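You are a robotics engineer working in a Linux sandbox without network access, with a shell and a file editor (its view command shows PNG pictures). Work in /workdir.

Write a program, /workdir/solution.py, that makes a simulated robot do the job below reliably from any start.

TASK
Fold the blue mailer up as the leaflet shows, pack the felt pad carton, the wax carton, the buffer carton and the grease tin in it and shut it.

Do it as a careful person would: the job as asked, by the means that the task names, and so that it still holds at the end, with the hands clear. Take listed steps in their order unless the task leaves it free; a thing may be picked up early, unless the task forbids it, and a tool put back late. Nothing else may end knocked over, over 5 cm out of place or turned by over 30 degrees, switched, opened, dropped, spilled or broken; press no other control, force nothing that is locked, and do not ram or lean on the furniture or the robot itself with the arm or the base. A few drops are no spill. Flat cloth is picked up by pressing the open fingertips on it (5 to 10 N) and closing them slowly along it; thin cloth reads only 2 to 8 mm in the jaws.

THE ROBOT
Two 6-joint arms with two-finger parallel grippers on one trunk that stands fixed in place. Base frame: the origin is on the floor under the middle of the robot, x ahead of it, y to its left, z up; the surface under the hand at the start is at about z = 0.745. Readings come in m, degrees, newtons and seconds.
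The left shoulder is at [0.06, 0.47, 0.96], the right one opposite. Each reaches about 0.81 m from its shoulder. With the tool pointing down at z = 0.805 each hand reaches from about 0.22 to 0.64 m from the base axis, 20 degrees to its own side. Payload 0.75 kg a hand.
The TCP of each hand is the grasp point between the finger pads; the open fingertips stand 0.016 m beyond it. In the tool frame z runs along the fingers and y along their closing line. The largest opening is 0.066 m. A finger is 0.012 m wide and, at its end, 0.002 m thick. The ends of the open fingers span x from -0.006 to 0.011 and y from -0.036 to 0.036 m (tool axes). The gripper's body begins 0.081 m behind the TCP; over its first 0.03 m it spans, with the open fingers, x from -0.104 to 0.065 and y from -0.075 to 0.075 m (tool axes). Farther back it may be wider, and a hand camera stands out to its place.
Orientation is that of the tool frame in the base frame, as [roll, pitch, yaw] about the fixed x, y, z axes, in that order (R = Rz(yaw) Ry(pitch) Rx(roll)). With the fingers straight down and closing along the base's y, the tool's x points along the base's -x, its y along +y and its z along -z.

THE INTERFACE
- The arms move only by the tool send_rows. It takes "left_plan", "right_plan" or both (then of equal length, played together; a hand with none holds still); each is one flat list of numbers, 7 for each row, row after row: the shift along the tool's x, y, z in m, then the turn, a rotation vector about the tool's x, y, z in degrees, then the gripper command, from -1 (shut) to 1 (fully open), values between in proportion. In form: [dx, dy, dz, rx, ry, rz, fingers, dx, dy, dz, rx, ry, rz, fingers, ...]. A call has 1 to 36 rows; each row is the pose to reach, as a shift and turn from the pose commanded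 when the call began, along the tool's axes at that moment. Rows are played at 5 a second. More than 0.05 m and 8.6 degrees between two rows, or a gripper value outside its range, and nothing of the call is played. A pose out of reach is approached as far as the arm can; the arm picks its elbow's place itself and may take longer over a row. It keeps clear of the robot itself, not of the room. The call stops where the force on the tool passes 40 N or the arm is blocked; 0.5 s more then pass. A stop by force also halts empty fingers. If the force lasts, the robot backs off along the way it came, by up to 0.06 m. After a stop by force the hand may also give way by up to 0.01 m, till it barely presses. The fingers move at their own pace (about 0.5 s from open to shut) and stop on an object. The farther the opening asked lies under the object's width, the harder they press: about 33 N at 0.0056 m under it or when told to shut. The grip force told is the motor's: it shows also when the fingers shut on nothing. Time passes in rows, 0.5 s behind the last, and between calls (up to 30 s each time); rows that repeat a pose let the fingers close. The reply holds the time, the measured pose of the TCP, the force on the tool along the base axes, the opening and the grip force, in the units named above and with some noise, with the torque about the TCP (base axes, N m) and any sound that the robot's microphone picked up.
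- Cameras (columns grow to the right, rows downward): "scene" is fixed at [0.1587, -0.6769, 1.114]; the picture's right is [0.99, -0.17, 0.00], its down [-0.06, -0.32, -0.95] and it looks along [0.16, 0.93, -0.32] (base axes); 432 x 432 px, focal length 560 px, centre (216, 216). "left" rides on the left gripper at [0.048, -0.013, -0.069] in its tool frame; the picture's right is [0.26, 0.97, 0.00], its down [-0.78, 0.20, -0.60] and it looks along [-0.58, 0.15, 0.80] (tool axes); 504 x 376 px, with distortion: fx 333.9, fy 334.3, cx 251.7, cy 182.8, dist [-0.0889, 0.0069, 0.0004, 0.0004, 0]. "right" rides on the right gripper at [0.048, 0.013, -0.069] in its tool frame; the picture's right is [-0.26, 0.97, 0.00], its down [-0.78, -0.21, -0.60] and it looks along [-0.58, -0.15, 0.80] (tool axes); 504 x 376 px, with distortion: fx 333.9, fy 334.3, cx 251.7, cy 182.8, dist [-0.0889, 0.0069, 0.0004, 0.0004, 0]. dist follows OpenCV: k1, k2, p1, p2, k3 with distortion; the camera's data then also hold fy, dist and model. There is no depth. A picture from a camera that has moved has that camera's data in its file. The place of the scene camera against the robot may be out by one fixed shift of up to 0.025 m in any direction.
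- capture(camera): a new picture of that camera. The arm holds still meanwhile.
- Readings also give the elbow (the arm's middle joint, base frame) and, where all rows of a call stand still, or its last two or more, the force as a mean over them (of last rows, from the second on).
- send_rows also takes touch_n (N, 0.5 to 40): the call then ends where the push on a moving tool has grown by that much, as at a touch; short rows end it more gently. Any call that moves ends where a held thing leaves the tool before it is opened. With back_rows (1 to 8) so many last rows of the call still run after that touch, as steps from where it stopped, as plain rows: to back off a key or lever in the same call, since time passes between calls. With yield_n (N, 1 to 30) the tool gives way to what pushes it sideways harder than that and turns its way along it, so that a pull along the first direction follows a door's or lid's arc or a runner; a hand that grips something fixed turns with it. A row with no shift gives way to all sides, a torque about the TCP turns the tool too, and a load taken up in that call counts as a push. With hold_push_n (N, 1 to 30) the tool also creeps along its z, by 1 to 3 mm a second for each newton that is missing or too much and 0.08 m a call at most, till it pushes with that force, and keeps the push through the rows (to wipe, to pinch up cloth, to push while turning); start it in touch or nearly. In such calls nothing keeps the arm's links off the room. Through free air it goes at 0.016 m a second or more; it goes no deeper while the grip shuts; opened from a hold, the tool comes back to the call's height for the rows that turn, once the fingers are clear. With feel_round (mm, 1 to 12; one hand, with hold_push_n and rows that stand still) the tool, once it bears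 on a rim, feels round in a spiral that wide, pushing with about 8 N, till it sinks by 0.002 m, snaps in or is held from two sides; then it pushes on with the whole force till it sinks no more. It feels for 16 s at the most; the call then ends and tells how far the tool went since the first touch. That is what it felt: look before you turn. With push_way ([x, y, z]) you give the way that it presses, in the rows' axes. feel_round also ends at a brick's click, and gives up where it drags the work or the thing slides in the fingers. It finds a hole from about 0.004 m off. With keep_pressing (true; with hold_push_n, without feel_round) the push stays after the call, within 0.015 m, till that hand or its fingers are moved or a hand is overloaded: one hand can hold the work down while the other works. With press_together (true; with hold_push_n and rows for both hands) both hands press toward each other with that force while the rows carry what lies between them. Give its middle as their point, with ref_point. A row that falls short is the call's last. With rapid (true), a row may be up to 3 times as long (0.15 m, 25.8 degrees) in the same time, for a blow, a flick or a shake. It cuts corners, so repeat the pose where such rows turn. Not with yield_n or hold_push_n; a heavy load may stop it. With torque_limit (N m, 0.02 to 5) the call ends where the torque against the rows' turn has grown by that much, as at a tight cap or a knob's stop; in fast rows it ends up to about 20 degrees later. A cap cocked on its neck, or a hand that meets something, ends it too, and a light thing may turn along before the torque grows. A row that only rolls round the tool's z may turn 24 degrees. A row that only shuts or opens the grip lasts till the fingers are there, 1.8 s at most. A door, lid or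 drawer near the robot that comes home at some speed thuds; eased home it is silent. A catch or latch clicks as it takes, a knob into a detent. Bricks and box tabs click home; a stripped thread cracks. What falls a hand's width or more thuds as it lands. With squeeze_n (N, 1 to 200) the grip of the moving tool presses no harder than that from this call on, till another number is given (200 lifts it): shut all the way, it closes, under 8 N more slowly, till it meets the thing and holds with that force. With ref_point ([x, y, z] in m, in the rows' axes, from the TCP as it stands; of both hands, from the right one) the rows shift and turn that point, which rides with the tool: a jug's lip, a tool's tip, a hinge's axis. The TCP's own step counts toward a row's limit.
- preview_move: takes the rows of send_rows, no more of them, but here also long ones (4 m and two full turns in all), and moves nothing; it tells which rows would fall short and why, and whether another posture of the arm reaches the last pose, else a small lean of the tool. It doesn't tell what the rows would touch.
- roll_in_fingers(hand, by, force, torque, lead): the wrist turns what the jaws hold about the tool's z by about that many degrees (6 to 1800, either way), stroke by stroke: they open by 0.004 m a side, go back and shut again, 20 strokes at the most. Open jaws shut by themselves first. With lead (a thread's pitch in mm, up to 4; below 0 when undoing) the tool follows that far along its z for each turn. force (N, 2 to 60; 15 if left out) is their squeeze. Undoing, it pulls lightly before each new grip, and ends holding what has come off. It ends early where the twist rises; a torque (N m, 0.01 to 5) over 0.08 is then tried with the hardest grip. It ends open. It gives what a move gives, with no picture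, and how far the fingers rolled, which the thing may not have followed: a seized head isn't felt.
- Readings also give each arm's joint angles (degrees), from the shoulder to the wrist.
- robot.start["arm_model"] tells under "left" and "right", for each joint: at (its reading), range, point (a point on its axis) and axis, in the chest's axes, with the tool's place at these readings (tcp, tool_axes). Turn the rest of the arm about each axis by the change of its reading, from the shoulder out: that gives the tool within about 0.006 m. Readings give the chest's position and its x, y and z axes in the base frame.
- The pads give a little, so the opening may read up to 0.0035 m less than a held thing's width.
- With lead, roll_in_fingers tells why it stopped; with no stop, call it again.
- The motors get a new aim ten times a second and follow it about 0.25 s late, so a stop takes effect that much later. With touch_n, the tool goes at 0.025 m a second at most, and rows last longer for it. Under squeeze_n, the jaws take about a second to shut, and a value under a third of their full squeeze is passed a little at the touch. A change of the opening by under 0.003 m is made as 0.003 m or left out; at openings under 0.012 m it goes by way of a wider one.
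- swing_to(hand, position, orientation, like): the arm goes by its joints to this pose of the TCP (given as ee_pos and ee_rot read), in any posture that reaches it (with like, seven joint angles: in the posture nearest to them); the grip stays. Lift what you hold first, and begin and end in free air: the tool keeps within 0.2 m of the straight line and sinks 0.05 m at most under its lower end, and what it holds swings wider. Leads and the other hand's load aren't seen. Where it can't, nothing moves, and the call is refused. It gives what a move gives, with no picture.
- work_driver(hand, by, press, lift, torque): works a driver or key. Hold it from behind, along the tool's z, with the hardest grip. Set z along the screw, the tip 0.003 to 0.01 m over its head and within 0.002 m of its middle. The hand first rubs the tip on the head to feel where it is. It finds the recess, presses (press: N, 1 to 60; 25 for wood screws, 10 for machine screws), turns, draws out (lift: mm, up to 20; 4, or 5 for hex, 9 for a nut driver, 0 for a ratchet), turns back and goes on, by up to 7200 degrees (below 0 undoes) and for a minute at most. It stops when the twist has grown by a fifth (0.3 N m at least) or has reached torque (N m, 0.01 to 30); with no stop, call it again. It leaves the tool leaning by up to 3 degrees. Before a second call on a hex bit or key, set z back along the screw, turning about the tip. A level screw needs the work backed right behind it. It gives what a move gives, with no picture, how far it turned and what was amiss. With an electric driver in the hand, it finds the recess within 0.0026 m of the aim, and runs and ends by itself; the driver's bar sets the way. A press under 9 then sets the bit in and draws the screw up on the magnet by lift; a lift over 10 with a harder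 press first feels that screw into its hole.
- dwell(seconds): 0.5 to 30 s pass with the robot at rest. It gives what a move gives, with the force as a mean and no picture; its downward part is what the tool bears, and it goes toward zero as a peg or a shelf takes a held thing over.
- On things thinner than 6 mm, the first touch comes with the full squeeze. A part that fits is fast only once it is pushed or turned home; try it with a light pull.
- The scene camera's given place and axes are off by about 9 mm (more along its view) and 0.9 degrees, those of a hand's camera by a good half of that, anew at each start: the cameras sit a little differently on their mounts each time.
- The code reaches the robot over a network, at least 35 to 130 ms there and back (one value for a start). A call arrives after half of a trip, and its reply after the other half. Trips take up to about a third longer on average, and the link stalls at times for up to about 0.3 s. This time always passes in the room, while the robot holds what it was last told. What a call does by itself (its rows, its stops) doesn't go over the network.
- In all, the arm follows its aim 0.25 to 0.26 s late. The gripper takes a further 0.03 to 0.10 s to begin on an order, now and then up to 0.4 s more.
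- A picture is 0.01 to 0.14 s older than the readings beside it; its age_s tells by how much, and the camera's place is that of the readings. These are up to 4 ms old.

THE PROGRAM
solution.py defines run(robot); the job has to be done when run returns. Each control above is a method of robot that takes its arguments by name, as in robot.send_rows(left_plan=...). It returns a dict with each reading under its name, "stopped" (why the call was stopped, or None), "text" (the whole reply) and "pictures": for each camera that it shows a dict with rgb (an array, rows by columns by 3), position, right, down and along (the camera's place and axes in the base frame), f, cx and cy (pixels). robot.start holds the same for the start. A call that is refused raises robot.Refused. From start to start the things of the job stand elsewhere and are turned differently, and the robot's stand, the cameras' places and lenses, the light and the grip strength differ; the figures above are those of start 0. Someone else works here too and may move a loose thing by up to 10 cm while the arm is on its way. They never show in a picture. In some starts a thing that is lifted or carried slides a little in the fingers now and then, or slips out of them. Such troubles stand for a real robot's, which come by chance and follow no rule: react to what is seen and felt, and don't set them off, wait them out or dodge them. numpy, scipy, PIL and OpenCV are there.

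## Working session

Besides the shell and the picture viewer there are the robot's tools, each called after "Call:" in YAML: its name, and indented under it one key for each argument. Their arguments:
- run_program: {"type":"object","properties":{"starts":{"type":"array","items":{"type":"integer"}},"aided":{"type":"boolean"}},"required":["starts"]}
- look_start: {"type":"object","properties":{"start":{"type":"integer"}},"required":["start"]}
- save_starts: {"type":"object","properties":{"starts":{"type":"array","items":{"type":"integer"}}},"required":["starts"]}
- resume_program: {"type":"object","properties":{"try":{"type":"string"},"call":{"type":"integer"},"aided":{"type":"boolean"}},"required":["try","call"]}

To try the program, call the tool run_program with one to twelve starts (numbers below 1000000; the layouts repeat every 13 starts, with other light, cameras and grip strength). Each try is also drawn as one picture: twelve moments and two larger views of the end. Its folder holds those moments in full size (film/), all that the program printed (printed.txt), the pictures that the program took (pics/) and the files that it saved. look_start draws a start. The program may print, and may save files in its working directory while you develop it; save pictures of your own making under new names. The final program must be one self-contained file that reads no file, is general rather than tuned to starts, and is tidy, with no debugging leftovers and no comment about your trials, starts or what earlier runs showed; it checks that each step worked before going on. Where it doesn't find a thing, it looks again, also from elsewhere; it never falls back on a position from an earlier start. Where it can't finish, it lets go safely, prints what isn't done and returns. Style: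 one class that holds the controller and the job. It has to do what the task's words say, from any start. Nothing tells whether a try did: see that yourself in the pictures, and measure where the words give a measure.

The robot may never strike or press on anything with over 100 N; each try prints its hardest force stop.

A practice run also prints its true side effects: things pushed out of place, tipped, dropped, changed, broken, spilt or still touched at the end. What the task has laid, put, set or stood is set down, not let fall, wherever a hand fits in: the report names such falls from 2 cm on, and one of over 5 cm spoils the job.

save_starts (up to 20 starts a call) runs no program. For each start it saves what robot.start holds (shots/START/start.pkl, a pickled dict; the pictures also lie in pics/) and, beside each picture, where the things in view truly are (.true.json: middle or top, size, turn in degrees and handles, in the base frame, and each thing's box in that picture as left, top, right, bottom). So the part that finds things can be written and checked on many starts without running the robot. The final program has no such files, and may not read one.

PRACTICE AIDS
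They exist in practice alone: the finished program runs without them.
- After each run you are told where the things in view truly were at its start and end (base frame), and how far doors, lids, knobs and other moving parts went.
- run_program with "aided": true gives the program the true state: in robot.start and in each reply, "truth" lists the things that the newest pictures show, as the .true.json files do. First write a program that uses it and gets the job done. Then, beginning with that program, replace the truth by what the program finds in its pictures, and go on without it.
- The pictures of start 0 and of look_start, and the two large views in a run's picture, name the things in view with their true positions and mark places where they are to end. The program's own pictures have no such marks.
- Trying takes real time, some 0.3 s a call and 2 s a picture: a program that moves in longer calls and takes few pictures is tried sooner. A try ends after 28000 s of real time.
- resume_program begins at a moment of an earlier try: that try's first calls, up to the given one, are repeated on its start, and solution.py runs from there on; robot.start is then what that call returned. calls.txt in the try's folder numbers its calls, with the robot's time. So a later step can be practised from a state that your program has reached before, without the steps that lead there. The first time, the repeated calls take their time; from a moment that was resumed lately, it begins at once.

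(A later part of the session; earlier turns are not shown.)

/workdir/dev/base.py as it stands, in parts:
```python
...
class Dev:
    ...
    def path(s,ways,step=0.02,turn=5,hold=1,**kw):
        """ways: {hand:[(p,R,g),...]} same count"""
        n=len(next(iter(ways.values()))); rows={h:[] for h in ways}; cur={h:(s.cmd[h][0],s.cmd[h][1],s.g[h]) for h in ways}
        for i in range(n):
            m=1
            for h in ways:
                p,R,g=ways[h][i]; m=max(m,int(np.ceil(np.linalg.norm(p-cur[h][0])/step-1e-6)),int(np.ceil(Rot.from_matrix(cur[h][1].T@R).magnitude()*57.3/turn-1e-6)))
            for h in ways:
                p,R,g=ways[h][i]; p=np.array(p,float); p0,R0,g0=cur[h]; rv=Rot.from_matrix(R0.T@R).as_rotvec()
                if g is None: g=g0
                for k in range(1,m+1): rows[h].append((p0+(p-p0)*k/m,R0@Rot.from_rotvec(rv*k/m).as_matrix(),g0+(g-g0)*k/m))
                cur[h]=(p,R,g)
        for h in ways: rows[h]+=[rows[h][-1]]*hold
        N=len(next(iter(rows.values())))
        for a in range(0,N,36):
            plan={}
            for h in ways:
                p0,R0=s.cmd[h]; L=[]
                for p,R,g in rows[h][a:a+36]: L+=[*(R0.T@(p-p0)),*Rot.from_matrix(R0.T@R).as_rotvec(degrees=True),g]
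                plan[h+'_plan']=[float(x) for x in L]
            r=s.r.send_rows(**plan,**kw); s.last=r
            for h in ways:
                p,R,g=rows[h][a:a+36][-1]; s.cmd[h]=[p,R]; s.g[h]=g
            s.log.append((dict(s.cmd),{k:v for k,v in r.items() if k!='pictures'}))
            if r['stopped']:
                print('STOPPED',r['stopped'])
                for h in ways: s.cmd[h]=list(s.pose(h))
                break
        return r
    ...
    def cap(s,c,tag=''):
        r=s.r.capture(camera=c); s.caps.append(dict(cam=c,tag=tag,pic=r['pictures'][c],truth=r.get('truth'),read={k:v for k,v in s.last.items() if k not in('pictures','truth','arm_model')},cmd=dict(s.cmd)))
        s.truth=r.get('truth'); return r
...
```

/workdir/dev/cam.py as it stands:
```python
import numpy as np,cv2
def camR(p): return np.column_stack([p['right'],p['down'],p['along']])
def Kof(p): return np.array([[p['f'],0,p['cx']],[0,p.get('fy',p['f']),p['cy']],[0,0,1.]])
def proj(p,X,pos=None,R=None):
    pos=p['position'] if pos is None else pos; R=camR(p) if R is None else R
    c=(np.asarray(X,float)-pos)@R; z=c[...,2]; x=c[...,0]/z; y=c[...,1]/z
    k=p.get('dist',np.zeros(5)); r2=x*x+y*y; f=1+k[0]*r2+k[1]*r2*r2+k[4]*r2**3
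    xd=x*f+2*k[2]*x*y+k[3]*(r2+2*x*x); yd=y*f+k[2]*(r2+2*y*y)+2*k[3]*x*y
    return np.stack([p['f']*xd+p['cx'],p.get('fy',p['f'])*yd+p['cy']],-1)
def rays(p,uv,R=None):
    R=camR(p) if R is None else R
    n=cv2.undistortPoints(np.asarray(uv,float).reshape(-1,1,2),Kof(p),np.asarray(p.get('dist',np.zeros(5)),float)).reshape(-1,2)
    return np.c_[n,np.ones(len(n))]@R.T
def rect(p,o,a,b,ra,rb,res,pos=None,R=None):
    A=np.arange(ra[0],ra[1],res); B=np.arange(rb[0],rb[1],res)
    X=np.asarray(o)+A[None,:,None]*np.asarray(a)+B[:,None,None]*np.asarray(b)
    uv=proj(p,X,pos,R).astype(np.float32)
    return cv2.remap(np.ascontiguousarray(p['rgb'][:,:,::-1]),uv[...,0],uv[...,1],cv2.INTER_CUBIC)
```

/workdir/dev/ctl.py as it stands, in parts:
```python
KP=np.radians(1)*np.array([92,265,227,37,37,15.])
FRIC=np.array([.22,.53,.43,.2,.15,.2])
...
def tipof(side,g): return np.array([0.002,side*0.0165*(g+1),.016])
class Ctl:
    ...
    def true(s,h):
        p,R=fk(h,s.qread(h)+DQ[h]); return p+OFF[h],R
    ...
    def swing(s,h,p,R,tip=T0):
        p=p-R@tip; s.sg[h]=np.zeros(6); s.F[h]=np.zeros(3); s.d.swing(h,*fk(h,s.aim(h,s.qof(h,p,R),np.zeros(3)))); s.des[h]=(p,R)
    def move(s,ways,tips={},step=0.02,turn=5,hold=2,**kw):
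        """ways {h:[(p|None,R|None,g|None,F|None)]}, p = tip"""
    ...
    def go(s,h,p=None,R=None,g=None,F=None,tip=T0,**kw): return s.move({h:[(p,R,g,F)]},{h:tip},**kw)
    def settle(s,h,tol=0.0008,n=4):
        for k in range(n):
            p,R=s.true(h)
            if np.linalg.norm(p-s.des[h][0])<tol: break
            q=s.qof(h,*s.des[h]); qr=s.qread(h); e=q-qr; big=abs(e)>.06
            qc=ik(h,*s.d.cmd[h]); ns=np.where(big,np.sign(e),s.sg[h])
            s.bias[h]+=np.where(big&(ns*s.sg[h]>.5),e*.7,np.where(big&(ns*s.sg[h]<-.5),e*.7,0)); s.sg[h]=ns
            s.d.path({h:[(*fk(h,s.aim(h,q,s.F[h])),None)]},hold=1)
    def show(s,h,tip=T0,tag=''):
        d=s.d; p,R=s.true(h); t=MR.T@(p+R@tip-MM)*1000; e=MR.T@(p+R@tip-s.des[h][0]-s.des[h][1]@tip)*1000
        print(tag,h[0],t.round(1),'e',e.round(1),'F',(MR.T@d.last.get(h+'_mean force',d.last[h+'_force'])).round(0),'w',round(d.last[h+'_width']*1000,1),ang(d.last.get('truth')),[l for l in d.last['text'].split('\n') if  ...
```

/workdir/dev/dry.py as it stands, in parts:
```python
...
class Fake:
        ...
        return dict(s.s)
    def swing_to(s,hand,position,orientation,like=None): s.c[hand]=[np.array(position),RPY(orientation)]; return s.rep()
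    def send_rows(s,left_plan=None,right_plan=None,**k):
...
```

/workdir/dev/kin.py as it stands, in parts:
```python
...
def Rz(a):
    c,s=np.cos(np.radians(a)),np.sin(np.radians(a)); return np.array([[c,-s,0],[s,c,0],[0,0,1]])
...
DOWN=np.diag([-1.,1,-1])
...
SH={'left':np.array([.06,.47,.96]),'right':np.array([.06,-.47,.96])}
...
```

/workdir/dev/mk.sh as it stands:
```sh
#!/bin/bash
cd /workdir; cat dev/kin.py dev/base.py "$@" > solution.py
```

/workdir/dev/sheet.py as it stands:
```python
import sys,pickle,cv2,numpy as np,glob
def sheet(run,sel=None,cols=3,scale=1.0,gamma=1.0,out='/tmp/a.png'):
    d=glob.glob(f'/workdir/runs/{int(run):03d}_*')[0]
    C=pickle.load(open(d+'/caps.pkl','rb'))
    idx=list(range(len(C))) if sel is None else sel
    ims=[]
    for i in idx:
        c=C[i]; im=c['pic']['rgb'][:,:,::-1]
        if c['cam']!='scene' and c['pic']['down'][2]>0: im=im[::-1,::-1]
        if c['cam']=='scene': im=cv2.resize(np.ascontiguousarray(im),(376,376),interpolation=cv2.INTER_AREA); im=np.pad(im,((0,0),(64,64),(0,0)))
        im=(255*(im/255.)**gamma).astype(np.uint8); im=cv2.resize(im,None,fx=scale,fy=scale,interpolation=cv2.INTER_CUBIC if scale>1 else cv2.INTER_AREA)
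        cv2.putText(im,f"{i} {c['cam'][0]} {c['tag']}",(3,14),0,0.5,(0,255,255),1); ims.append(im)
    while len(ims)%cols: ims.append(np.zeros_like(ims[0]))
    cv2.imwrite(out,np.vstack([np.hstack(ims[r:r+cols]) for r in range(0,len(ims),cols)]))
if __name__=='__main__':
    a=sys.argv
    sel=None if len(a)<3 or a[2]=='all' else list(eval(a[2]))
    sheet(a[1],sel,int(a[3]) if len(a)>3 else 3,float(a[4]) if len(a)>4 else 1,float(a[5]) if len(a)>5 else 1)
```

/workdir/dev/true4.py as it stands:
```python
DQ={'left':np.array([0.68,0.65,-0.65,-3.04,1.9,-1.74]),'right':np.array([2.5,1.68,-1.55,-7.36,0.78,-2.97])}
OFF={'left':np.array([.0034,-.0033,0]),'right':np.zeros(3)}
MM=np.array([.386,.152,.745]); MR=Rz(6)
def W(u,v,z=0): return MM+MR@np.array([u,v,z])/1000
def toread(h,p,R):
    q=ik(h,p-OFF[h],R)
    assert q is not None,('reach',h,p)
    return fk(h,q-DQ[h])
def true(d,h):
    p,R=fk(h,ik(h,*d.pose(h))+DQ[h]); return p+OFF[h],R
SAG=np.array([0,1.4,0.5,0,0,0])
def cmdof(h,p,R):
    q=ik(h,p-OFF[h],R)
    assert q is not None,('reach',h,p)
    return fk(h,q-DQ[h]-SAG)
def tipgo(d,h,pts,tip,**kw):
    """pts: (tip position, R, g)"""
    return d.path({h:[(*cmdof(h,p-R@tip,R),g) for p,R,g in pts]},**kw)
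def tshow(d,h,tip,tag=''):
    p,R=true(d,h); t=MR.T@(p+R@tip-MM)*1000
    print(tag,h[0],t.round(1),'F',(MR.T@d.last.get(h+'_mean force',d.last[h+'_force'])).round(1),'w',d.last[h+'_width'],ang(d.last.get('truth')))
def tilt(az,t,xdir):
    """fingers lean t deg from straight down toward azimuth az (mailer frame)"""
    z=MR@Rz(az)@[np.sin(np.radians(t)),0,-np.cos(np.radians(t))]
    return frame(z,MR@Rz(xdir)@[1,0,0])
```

View /tmp/a.png

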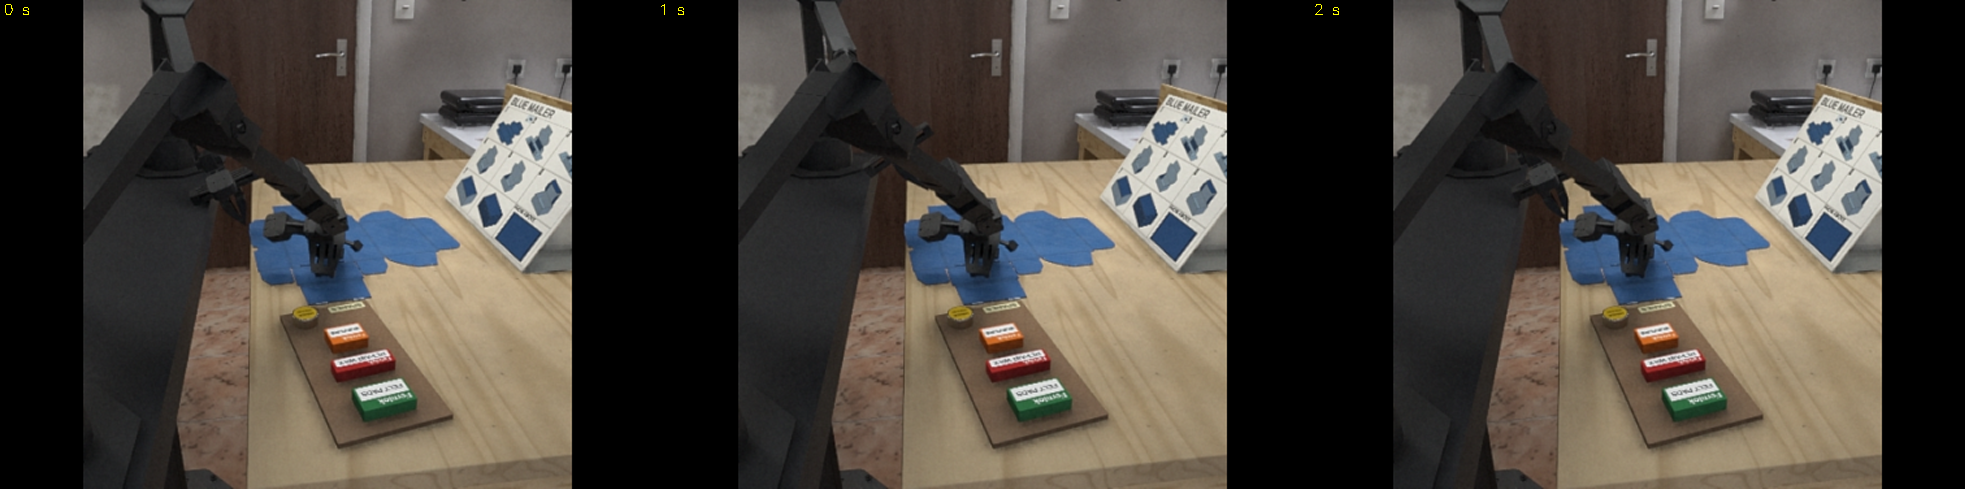

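```bash
cd /workdir; python3 - <<'EOF'
import re
s=open('dev/base.py').read()
s=s.replace("""            if r['stopped']:""","""            sh=[l for l in r['text'].split('\\n') if 'out of reach' in l]
            if sh: raise RuntimeError(sh)
            if r['stopped']:""")
open('dev/base.py','w').write(s)
EOF
cat > dev/e6.py <<'EOF'
def exp(d):
    np.set_printoptions(suppress=True)
    c=Ctl(d)
    Rr=tilt(75,42,-15)
    c.swing('left',W(-60,200,200),DOWN)
    c.swing('right',W(-72,0,120),Rr)
    c.go('right',W(-72,0,20),g=-1)
    c.go('right',W(-72,0,2),F=[0,0,-12],step=.004); c.show('right')
    h='left'; Rl=tilt(-90,20,0); T=tipof(np.sign(-Rl[2,1]),1)
    Rl=tilt(-90,20,180); T=tipof(np.sign(-Rl[2,1]),1)
    c.move({h:[(W(-82,166,100),Rl,1),(W(-82,166,10),Rl,1)]},{h:T}); c.settle(h)
    c.go(h,W(-82,166,1),tip=T,step=.003); c.settle(h); c.show(h,T)
    d.cap('left')
    def arc(a,r): return W(-82,101+r*np.cos(np.radians(a)),1.5+r*np.sin(np.radians(a)))
    c.go(h,arc(0,53),step=.002,tip=T); c.show(h,T)
    for a in (10,20,30,40,50,60):
        c.go(h,arc(a,53),step=.003,tip=T); c.show(h,T,a)
    c.go(h,arc(60,90),step=.01,tip=T); c.show(h,T,'off')
    c.go(h,hold=20,tip=T); c.show(h,T,'off')
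    d.cap('left')
    c.move({h:[(W(-82,175,60),),(W(-82,175,5),)]},{h:T})
    for A in (70,90,110,130):
        c.move({h:[(arc(a,42),) for a in range(10,A+1,10)]},{h:T},step=.005); c.show(h,T,A)
        c.move({h:[(arc(a,42),) for a in range(A,9,-10)]},{h:T},step=.005); c.show(h,T,'back')
        c.go(h,hold=20,tip=T); c.show(h,T,'later')
    d.cap('left')
EOF
dev/mk.sh dev/true4.py dev/ctl.py dev/e6.py; python3 dev/dry.py 4
```

```text
dry ok
```

Call:
run_program:
  starts: [4]
  aided: true

```text
start 4: the program ran to its end; ended at 101 s after 39 calls; force stops 0; side effects: spares box front is still touched; picture: runs/010_start4/film.png
truly, at the start (base frame, m): blue mailer middle [0.386, 0.152, 0.746], turned -84.0 degrees; felt pad carton middle [0.424, -0.345, 0.763], turned -169.0 degrees; blue mailer inside top [0.389, 0.152, 0.748], turned -84.0 degrees; wax carton middle [0.411, -0.278, 0.763], turned -169.0 degrees; buffer carton middle [0.398, -0.213, 0.763], turned -169.0 degrees; grease tin middle [0.343, -0.153, 0.763], turned -169.0 degrees; blue mailer front wall middle [0.292, 0.143, 0.746], turned to 0.0 degrees (shut 90.0, open 0.0); blue mailer right front ear middle [0.306, 0.016, 0.746], turned to -0.0 degrees (shut 90.0, open 0.0); blue mailer right outer wall middle [0.399, 0.017, 0.746], turned to 0.0 degrees (shut 90.0, open 0.0); blue mailer right wall top middle [0.402, -0.019, 0.746], turned to 0.0 degrees (shut 90.0, open 0.0); blue mailer back wall middle [0.479, 0.161, 0.746], turned to -0.0 degrees (shut 90.0, open 0.0); spares board middle [0.405, -0.249, 0.749], turned -169.0 degrees; blue mailer right back ear middle [0.49, 0.034, 0.746], turned to 0.0 degrees (shut 90.0, open 0.0); blue mailer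 left front ear middle [0.281, 0.27, 0.746], turned to -0.0 degrees (shut 90.0, open 0.0); blue mailer right inner wall middle [0.406, -0.054, 0.746], turned to 0.0 degrees (shut 90.0, open 0.0); blue mailer left outer wall middle [0.372, 0.287, 0.746], turned to 0.0 degrees (shut 90.0, open 0.0)
truly, at the end (base frame, m): blue mailer middle [0.387, 0.155, 0.747], turned -85.0 degrees; felt pad carton middle [0.424, -0.345, 0.763], turned -169.0 degrees; blue mailer inside top [0.391, 0.155, 0.748], turned -85.0 degrees; wax carton middle [0.411, -0.278, 0.763], turned -169.0 degrees; buffer carton middle [0.398, -0.213, 0.763], turned -169.0 degrees; grease tin middle [0.343, -0.153, 0.763], turned -169.0 degrees; blue mailer left front ear middle [0.284, 0.256, 0.772], turned to 68.4 degrees (shut 90.0, open 0.0); blue mailer front wall middle [0.293, 0.146, 0.746], turned to 0.0 degrees (shut 90.0, open 0.0); blue mailer left outer wall middle [0.374, 0.29, 0.747], turned to 0.0 degrees (shut 90.0, open 0.0); blue mailer left wall top middle [0.37, 0.326, 0.747], turned to -0.0 degrees (shut 90.0, open 0.0); blue mailer right front ear middle [0.307, 0.019, 0.747], turned to 0.0 degrees (shut 90.0, open 0.0); blue mailer left inner wall middle [0.367, 0.361, 0.747], turned to -0.0 degrees (shut 90.0, open 0.0); blue mailer right outer wall middle [0.4, 0.02, 0.747], turned to 0.0 degrees (shut 90.0, open 0.0); blue mailer back wall middle [0.48, 0.164, 0.747], turned to -0.0 degrees (shut 90.0, open 0.0); blue mailer right wall top middle [0.403, -0.016, 0.747], turned to -0.0 degrees (shut 90.0, open 0.0); blue mailer left back ear middle [0.467, 0.291, 0.747], turned to 0.0 degrees (shut 90.0, open 0.0)
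truly, parts that move: blue mailer front wall turns from 90 (shut) to 0 (open) degrees: 0 at the start, 0 to 0 on the way, 0 at the end; blue mailer right front ear turns from 90 (shut) to 0 (open) degrees: -0 at the start, -0 to -0 on the way, 0 at the end; blue mailer right outer wall turns from 90 (shut) to 0 (open) degrees: 0 at the start, 0 to 0 on the way, 0 at the end; blue mailer right wall top turns from 90 (shut) to 0 (open) degrees: 0 at the start, 0 to 0 on the way, -0 at the end; blue mailer back wall turns from 90 (shut) to 0 (open) degrees: -0 at the start, -0 to -0 on the way, -0 at the end; blue mailer right back ear turns from 90 (shut) to 0 (open) degrees: 0 at the start, 0 to 0 on the way, 0 at the end; blue mailer left front ear turns from 90 (shut) to 0 (open) degrees: -0 at the start, -0 to 131.7 on the way, 68.4 at the end; blue mailer right inner wall turns from 90 (shut) to 0 (open) degrees: 0 at the start, 0 to 0 on the way, -0 at the end
 r [-73.2  -3.    1.4] e [-1.2 -3.  -0.6] F [-6. -9. 18.] w 0.0  M[0.386, 0.153, 0.747] -84 t0 
 l [-82.3 166.1   1.7] e [-0.3  0.1  0.7] F [-1.  0. -4.] w 66.0  M[0.386, 0.154, 0.747] -84 t0 
 l [-82.2 157.9   0.7] e [-0.2  3.9 -0.8] F [-5.  7.  4.] w 66.0  M[0.386, 0.154, 0.747] -84 t0 
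10 l [-81.7 157.1   9. ] e [ 0.3  3.9 -1.7] F [ 1.  5. -4.] w 66.0  M[0.386, 0.154, 0.747] -85 t0 lfe=8.5 
20 l [-81.9 155.2  18.9] e [ 0.1  4.4 -0.7] F [ 0.  4. -6.] w 66.0  M[0.386, 0.154, 0.747] -85 t0 lfe=18.4 
30 l [-81.8 152.   26.9] e [ 0.2  5.1 -1.1] F [-0.  6. -5.] w 66.0  M[0.386, 0.154, 0.747] -85 t0 lfe=27.2 
40 l [-81.8 147.9  33.8] e [ 0.2  6.3 -1.8] F [-1.  8. -3.] w 66.0  M[0.386, 0.154, 0.747] -85 t0 lfe=35.2 
50 l [-81.9 141.   42. ] e [ 0.1  6.  -0.1] F [-1.  8.  0.] w 66.0  M[0.386, 0.154, 0.747] -85 t0 lfe=45.8 
60 l [-81.5 133.1  48.5] e [0.5 5.6 1.1] F [-4. 11.  5.] w 66.0  M[0.386, 0.154, 0.747] -85 t0 lfe=56.3 
off l [-82.2 146.4  79.6] e [-0.2  0.4  0.1] F [ 5. -5. -4.] w 66.0  M[0.386, 0.154, 0.747] -85 t0 lfe=24.9 
off l [-82.7 147.2  79.5] e [-0.7  1.2  0.1] F [ 5. -4. -4.] w 66.0  M[0.386, 0.154, 0.747] -85 t0 lfe=24.9 
70 l [-83.2 117.5  40. ] e [-1.2  2.2 -1. ] F [-0.  2. -6.] w 66.0  M[0.386, 0.154, 0.747] -85 t0 lfe=70 
back l [-82.9 141.8   9. ] e [-0.9 -0.6  0.2] F [ 1. -2.  4.] w 66.0  M[0.386, 0.154, 0.747] -85 t0 lfe=34.3 
later l [-83.4 142.2   8.5] e [-1.4 -0.2 -0.2] F [ 1. -1.  3.] w 66.0  M[0.386, 0.154, 0.747] -85 t0 lfe=34.3 
90 l [-83.  103.4  42. ] e [-1.   2.4 -1.5] F [-4.  7.  2.] w 66.0  M[0.386, 0.154, 0.747] -85 t0 lfe=89.9 
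back l [-83.2 142.2   7.9] e [-1.2 -0.2 -0.9] F [ 1. -2.  4.] w 66.0  M[0.386, 0.155, 0.747] -85 t0 lfe=45 
later l [-83.8 142.9   7.4] e [-1.8  0.5 -1.4] F [ 1. -1.  3.] w 66.0  M[0.387, 0.155, 0.747] -85 t0 lfe=45 
110 l [-82.4  87.6  40. ] e [-0.4  1.  -0.9] F [-4.  7.  2.] w 66.0  M[0.387, 0.155, 0.747] -85 t0 lfe=111.8 
back l [-84.1 143.    8.1] e [-2.1  0.6 -0.7] F [ 1. -1.  3.] w 66.0  M[0.387, 0.155, 0.747] -85 t0 lfe=57.3 
later l [-84.5 143.7   7.8] e [-2.5  1.3 -1. ] F [ 0. -1.  3.] w 66.0  M[0.387, 0.155, 0.747] -85 t0 lfe=57.3 
130 l [-83.3  75.6  33. ] e [-1.3  1.6 -0.6] F [-4.  7.  3.] w 66.0  M[0.387, 0.155, 0.747] -85 t0 lfe=131.7 
back l [-82.9 142.6   7.9] e [-0.9  0.2 -0.9] F [ 1. -1.  3.] w 66.0  M[0.387, 0.155, 0.747] -85 t0 lfe=68.4 
later l [-83.5 143.4   7.5] e [-1.5  1.  -1.3] F [ 0. -1.  3.] w 66.0  M[0.387, 0.155, 0.747] -85 t0 lfe=68.4
```

```bash
cd /workdir
python3 - <<'EOF'
import sys,pickle,json; sys.path.insert(0,'dev')
from kin import *; from cam import *
out=[]
for i in range(13):
    s=pickle.load(open(f'shots/{i}/start.pkl','rb'))
    ims=[]
    for c in ('scene','left','right'):
        p=s['pictures'][c]; im=rect(p,[0,0,.745],[0,-1,0],[-1,0,0],(-.75,.55),(-.9,0),.0034)
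        A=np.arange(-.75,.55,.0034);B=np.arange(-.9,0,.0034); X=np.array([0,0,.745])+A[None,:,None]*np.array([0,-1,0])+B[:,None,None]*np.array([-1,0,0]); cc=(X-p['position'])@camR(p)
        im[(cc[...,2]<.05)|(abs(cc[...,0]/cc[...,2])>.85)|(abs(cc[...,1]/cc[...,2])>.7)]=0
        ims.append(im)
    im=ims[0].copy()
    for o in ims[1:]:
        m=(im.max(2)<60)&(o.max(2)>60); im[m]=o[m]
    f=lambda x,y:(int((.75-y)/.0034),int((.9-x)/.0034))
    for h in SH: cv2.circle(im,f(*SH[h][:2]),int(.6/.0034),(0,255,0),1); cv2.circle(im,f(*SH[h][:2]),int(.72/.0034),(0,0,255),1)
    cv2.line(im,f(.15,.75),f(.15,-.55),(255,255,255)); cv2.putText(im,str(i),(3,18),0,.6,(0,255,255),2)
    out.append(im)
out+=[np.zeros_like(out[0])]*3
cv2.imwrite('/tmp/a.png',np.vstack([np.hstack(out[r*4:r*4+4]) for r in range(4)]))
EOF
```

```text
/workdir/dev/cam.py:17: RuntimeWarning: overflow encountered in cast
  uv=proj(p,X,pos,R).astype(np.float32)
```

View /tmp/a.png

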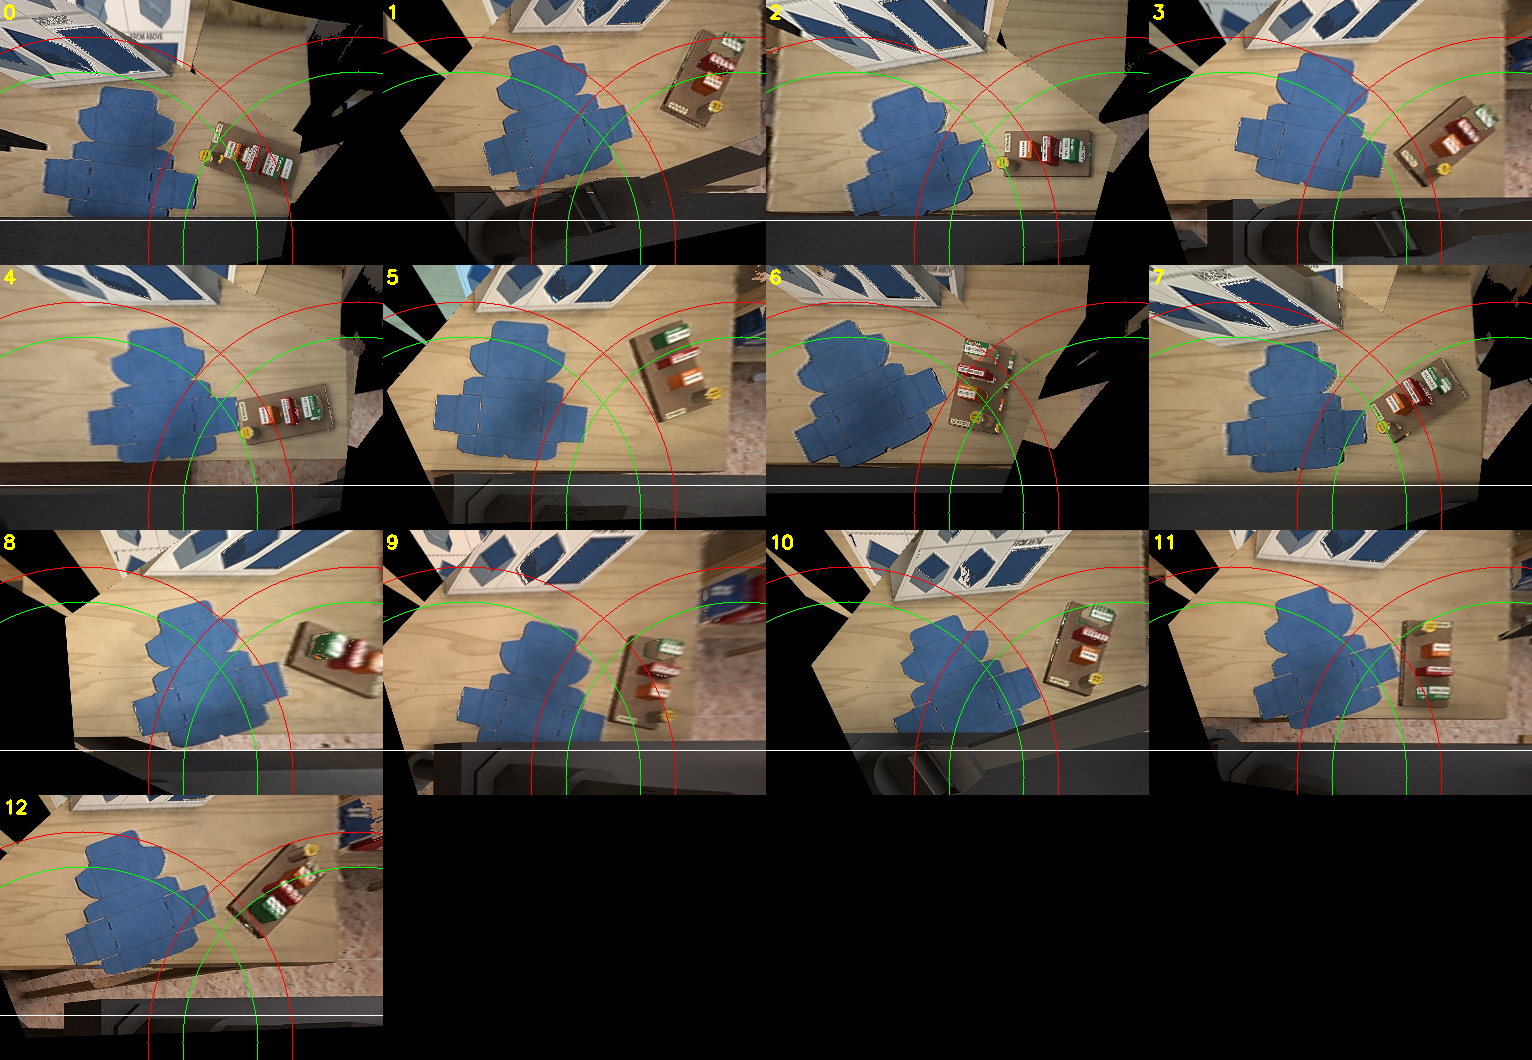

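```bash
cd /workdir; cat >> dev/ctl.py <<'EOF'
def resync(d):
    global MM,MR
    T={t['name']:t for t in (d.last.get('truth') or [])}
    if 'blue mailer' in T:
        t=T['blue mailer']; MM=np.array([*t['centre'][:2],.745]); MR=Rz(t['yaw']+90)
def Md(v): return MR@np.array(v,float)
def pivot_lift(c,h,a,out,xdir,ang=55,sq=5,press=8,gap=66):
    """a: (u,v) of the pressing finger, out: azimuth toward the free edge"""
    d=c.d; R=tilt(out,-1.5,xdir); o=Md(Rz(out)@[1,0,0]); sA=-np.sign(R[:,1]@o); g=gap/33-1; TA=tipof(sA,g); TB=tipof(-sA,g)
    c.move({h:[(W(*a,90),R,g),(W(*a,10),R,g)]},{h:TA}); c.settle(h)
    c.go(h,W(*a,3),F=[0,0,-press],tip=TA,step=.002); c.show(h,TA,'A'); c.show(h,TB,'B')
    c.go(h,g=-1,tip=TA,hold=6,squeeze_n=sq); w=d.last[h+'_width']; c.show(h,tipof(-sA,w/.033-1),'B shut'); print(d.last[h+'_finger_force'])
    TA=tipof(sA,w/.033-1); p,Rn=c.true(h); pa=p+Rn@TA; pa[2]=.748
    for t in (5,15,30,45,ang):
        c.go(h,pa,tilt(out,t,xdir),tip=TA,turn=3); c.show(h,TA,t)
    c.go(h,g=1,F=[0,0,0],tip=TA,hold=3,squeeze_n=200); c.go(h,pa+[0,0,.05]-o*.04,tip=TA); c.go(h,pa+[0,0,.12],tilt(out,0,xdir),tip=TA); c.show(h,TA,'off')
EOF
cat > dev/e7.py <<'EOF'
def exp(d):
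    np.set_printoptions(suppress=True)
    c=Ctl(d); h='left'
    c.swing('right',np.array([.25,-.3,.95]),DOWN)
    R=tilt(0,0,180)
    c.swing(h,W(0,0,100),R); d.cap('scene'); d.cap('left')
    c.go(h,W(0,0,10),g=1); c.go(h,W(0,0,3),F=[0,0,-5],step=.003); c.show(h)
    c.go(h,W(0,40,3),step=.004); c.show(h)
    c.go(h,W(30,40,3),step=.004); c.show(h)
    c.go(h,W(30,40,3),tilt(0,0,195),turn=2); c.show(h)
    c.go(h,W(0,30,3),tilt(0,0,180),turn=2,step=.004); c.show(h)
    c.go(h,W(0,30,60),F=[0,0,0]); c.show(h); resync(d)
    pivot_lift(c,h,(-88,96),90,180); resync(d)
    pivot_lift(c,h,(88,-96),-90,180); resync(d)
    d.cap('scene')
EOF
dev/mk.sh dev/true4.py dev/ctl.py dev/e7.py; python3 dev/dry.py 4
```

```text
Traceback (most recent call last):
  File "/workdir/dev/dry.py", line 21, in <module>
    with contextlib.redirect_stdout(io.StringIO()): runpy.run_path('/workdir/solution.py')['run'](Fake(int(sys.argv[1])))
                                                    ~~~~~~~~~~~~~~~~~~~~~~~~~~~~~~~~~~~~~~~~~~~~~^^^^^^^^^^^^^^^^^^^^^^^^
  File "/workdir/solution.py", line 99, in run
    try: exp(d)
         ~~~^^^
  File "/workdir/solution.py", line 215, in exp
    pivot_lift(c,h,(88,-96),-90,180); resync(d)
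    ~~~~~~~~~~^^^^^^^^^^^^^^^^^^^^^^
  File "/workdir/solution.py", line 195, in pivot_lift
    c.move({h:[(W(*a,90),R,g),(W(*a,10),R,g)]},{h:TA}); c.settle(h)
    ~~~~~~^^^^^^^^^^^^^^^^^^^^^^^^^^^^^^^^^^^^^^^^^^^^
  File "/workdir/solution.py", line 168, in move
    a=k/m; Rk=R0@Rot.from_rotvec(rv*a).as_matrix(); pk=p0+(p-p0)*a-Rk@tips.get(h,T0); q=s.qof(h,pk,Rk)
                                                                                        ~~~~~^^^^^^^^^
  File "/workdir/solution.py", line 149, in qof
    assert q is not None,('reach',h,p)
           ^^^^^^^^^^^^^
AssertionError: ('reach', 'left', array([0.48903374, 0.03270895, 0.85013068]))
```

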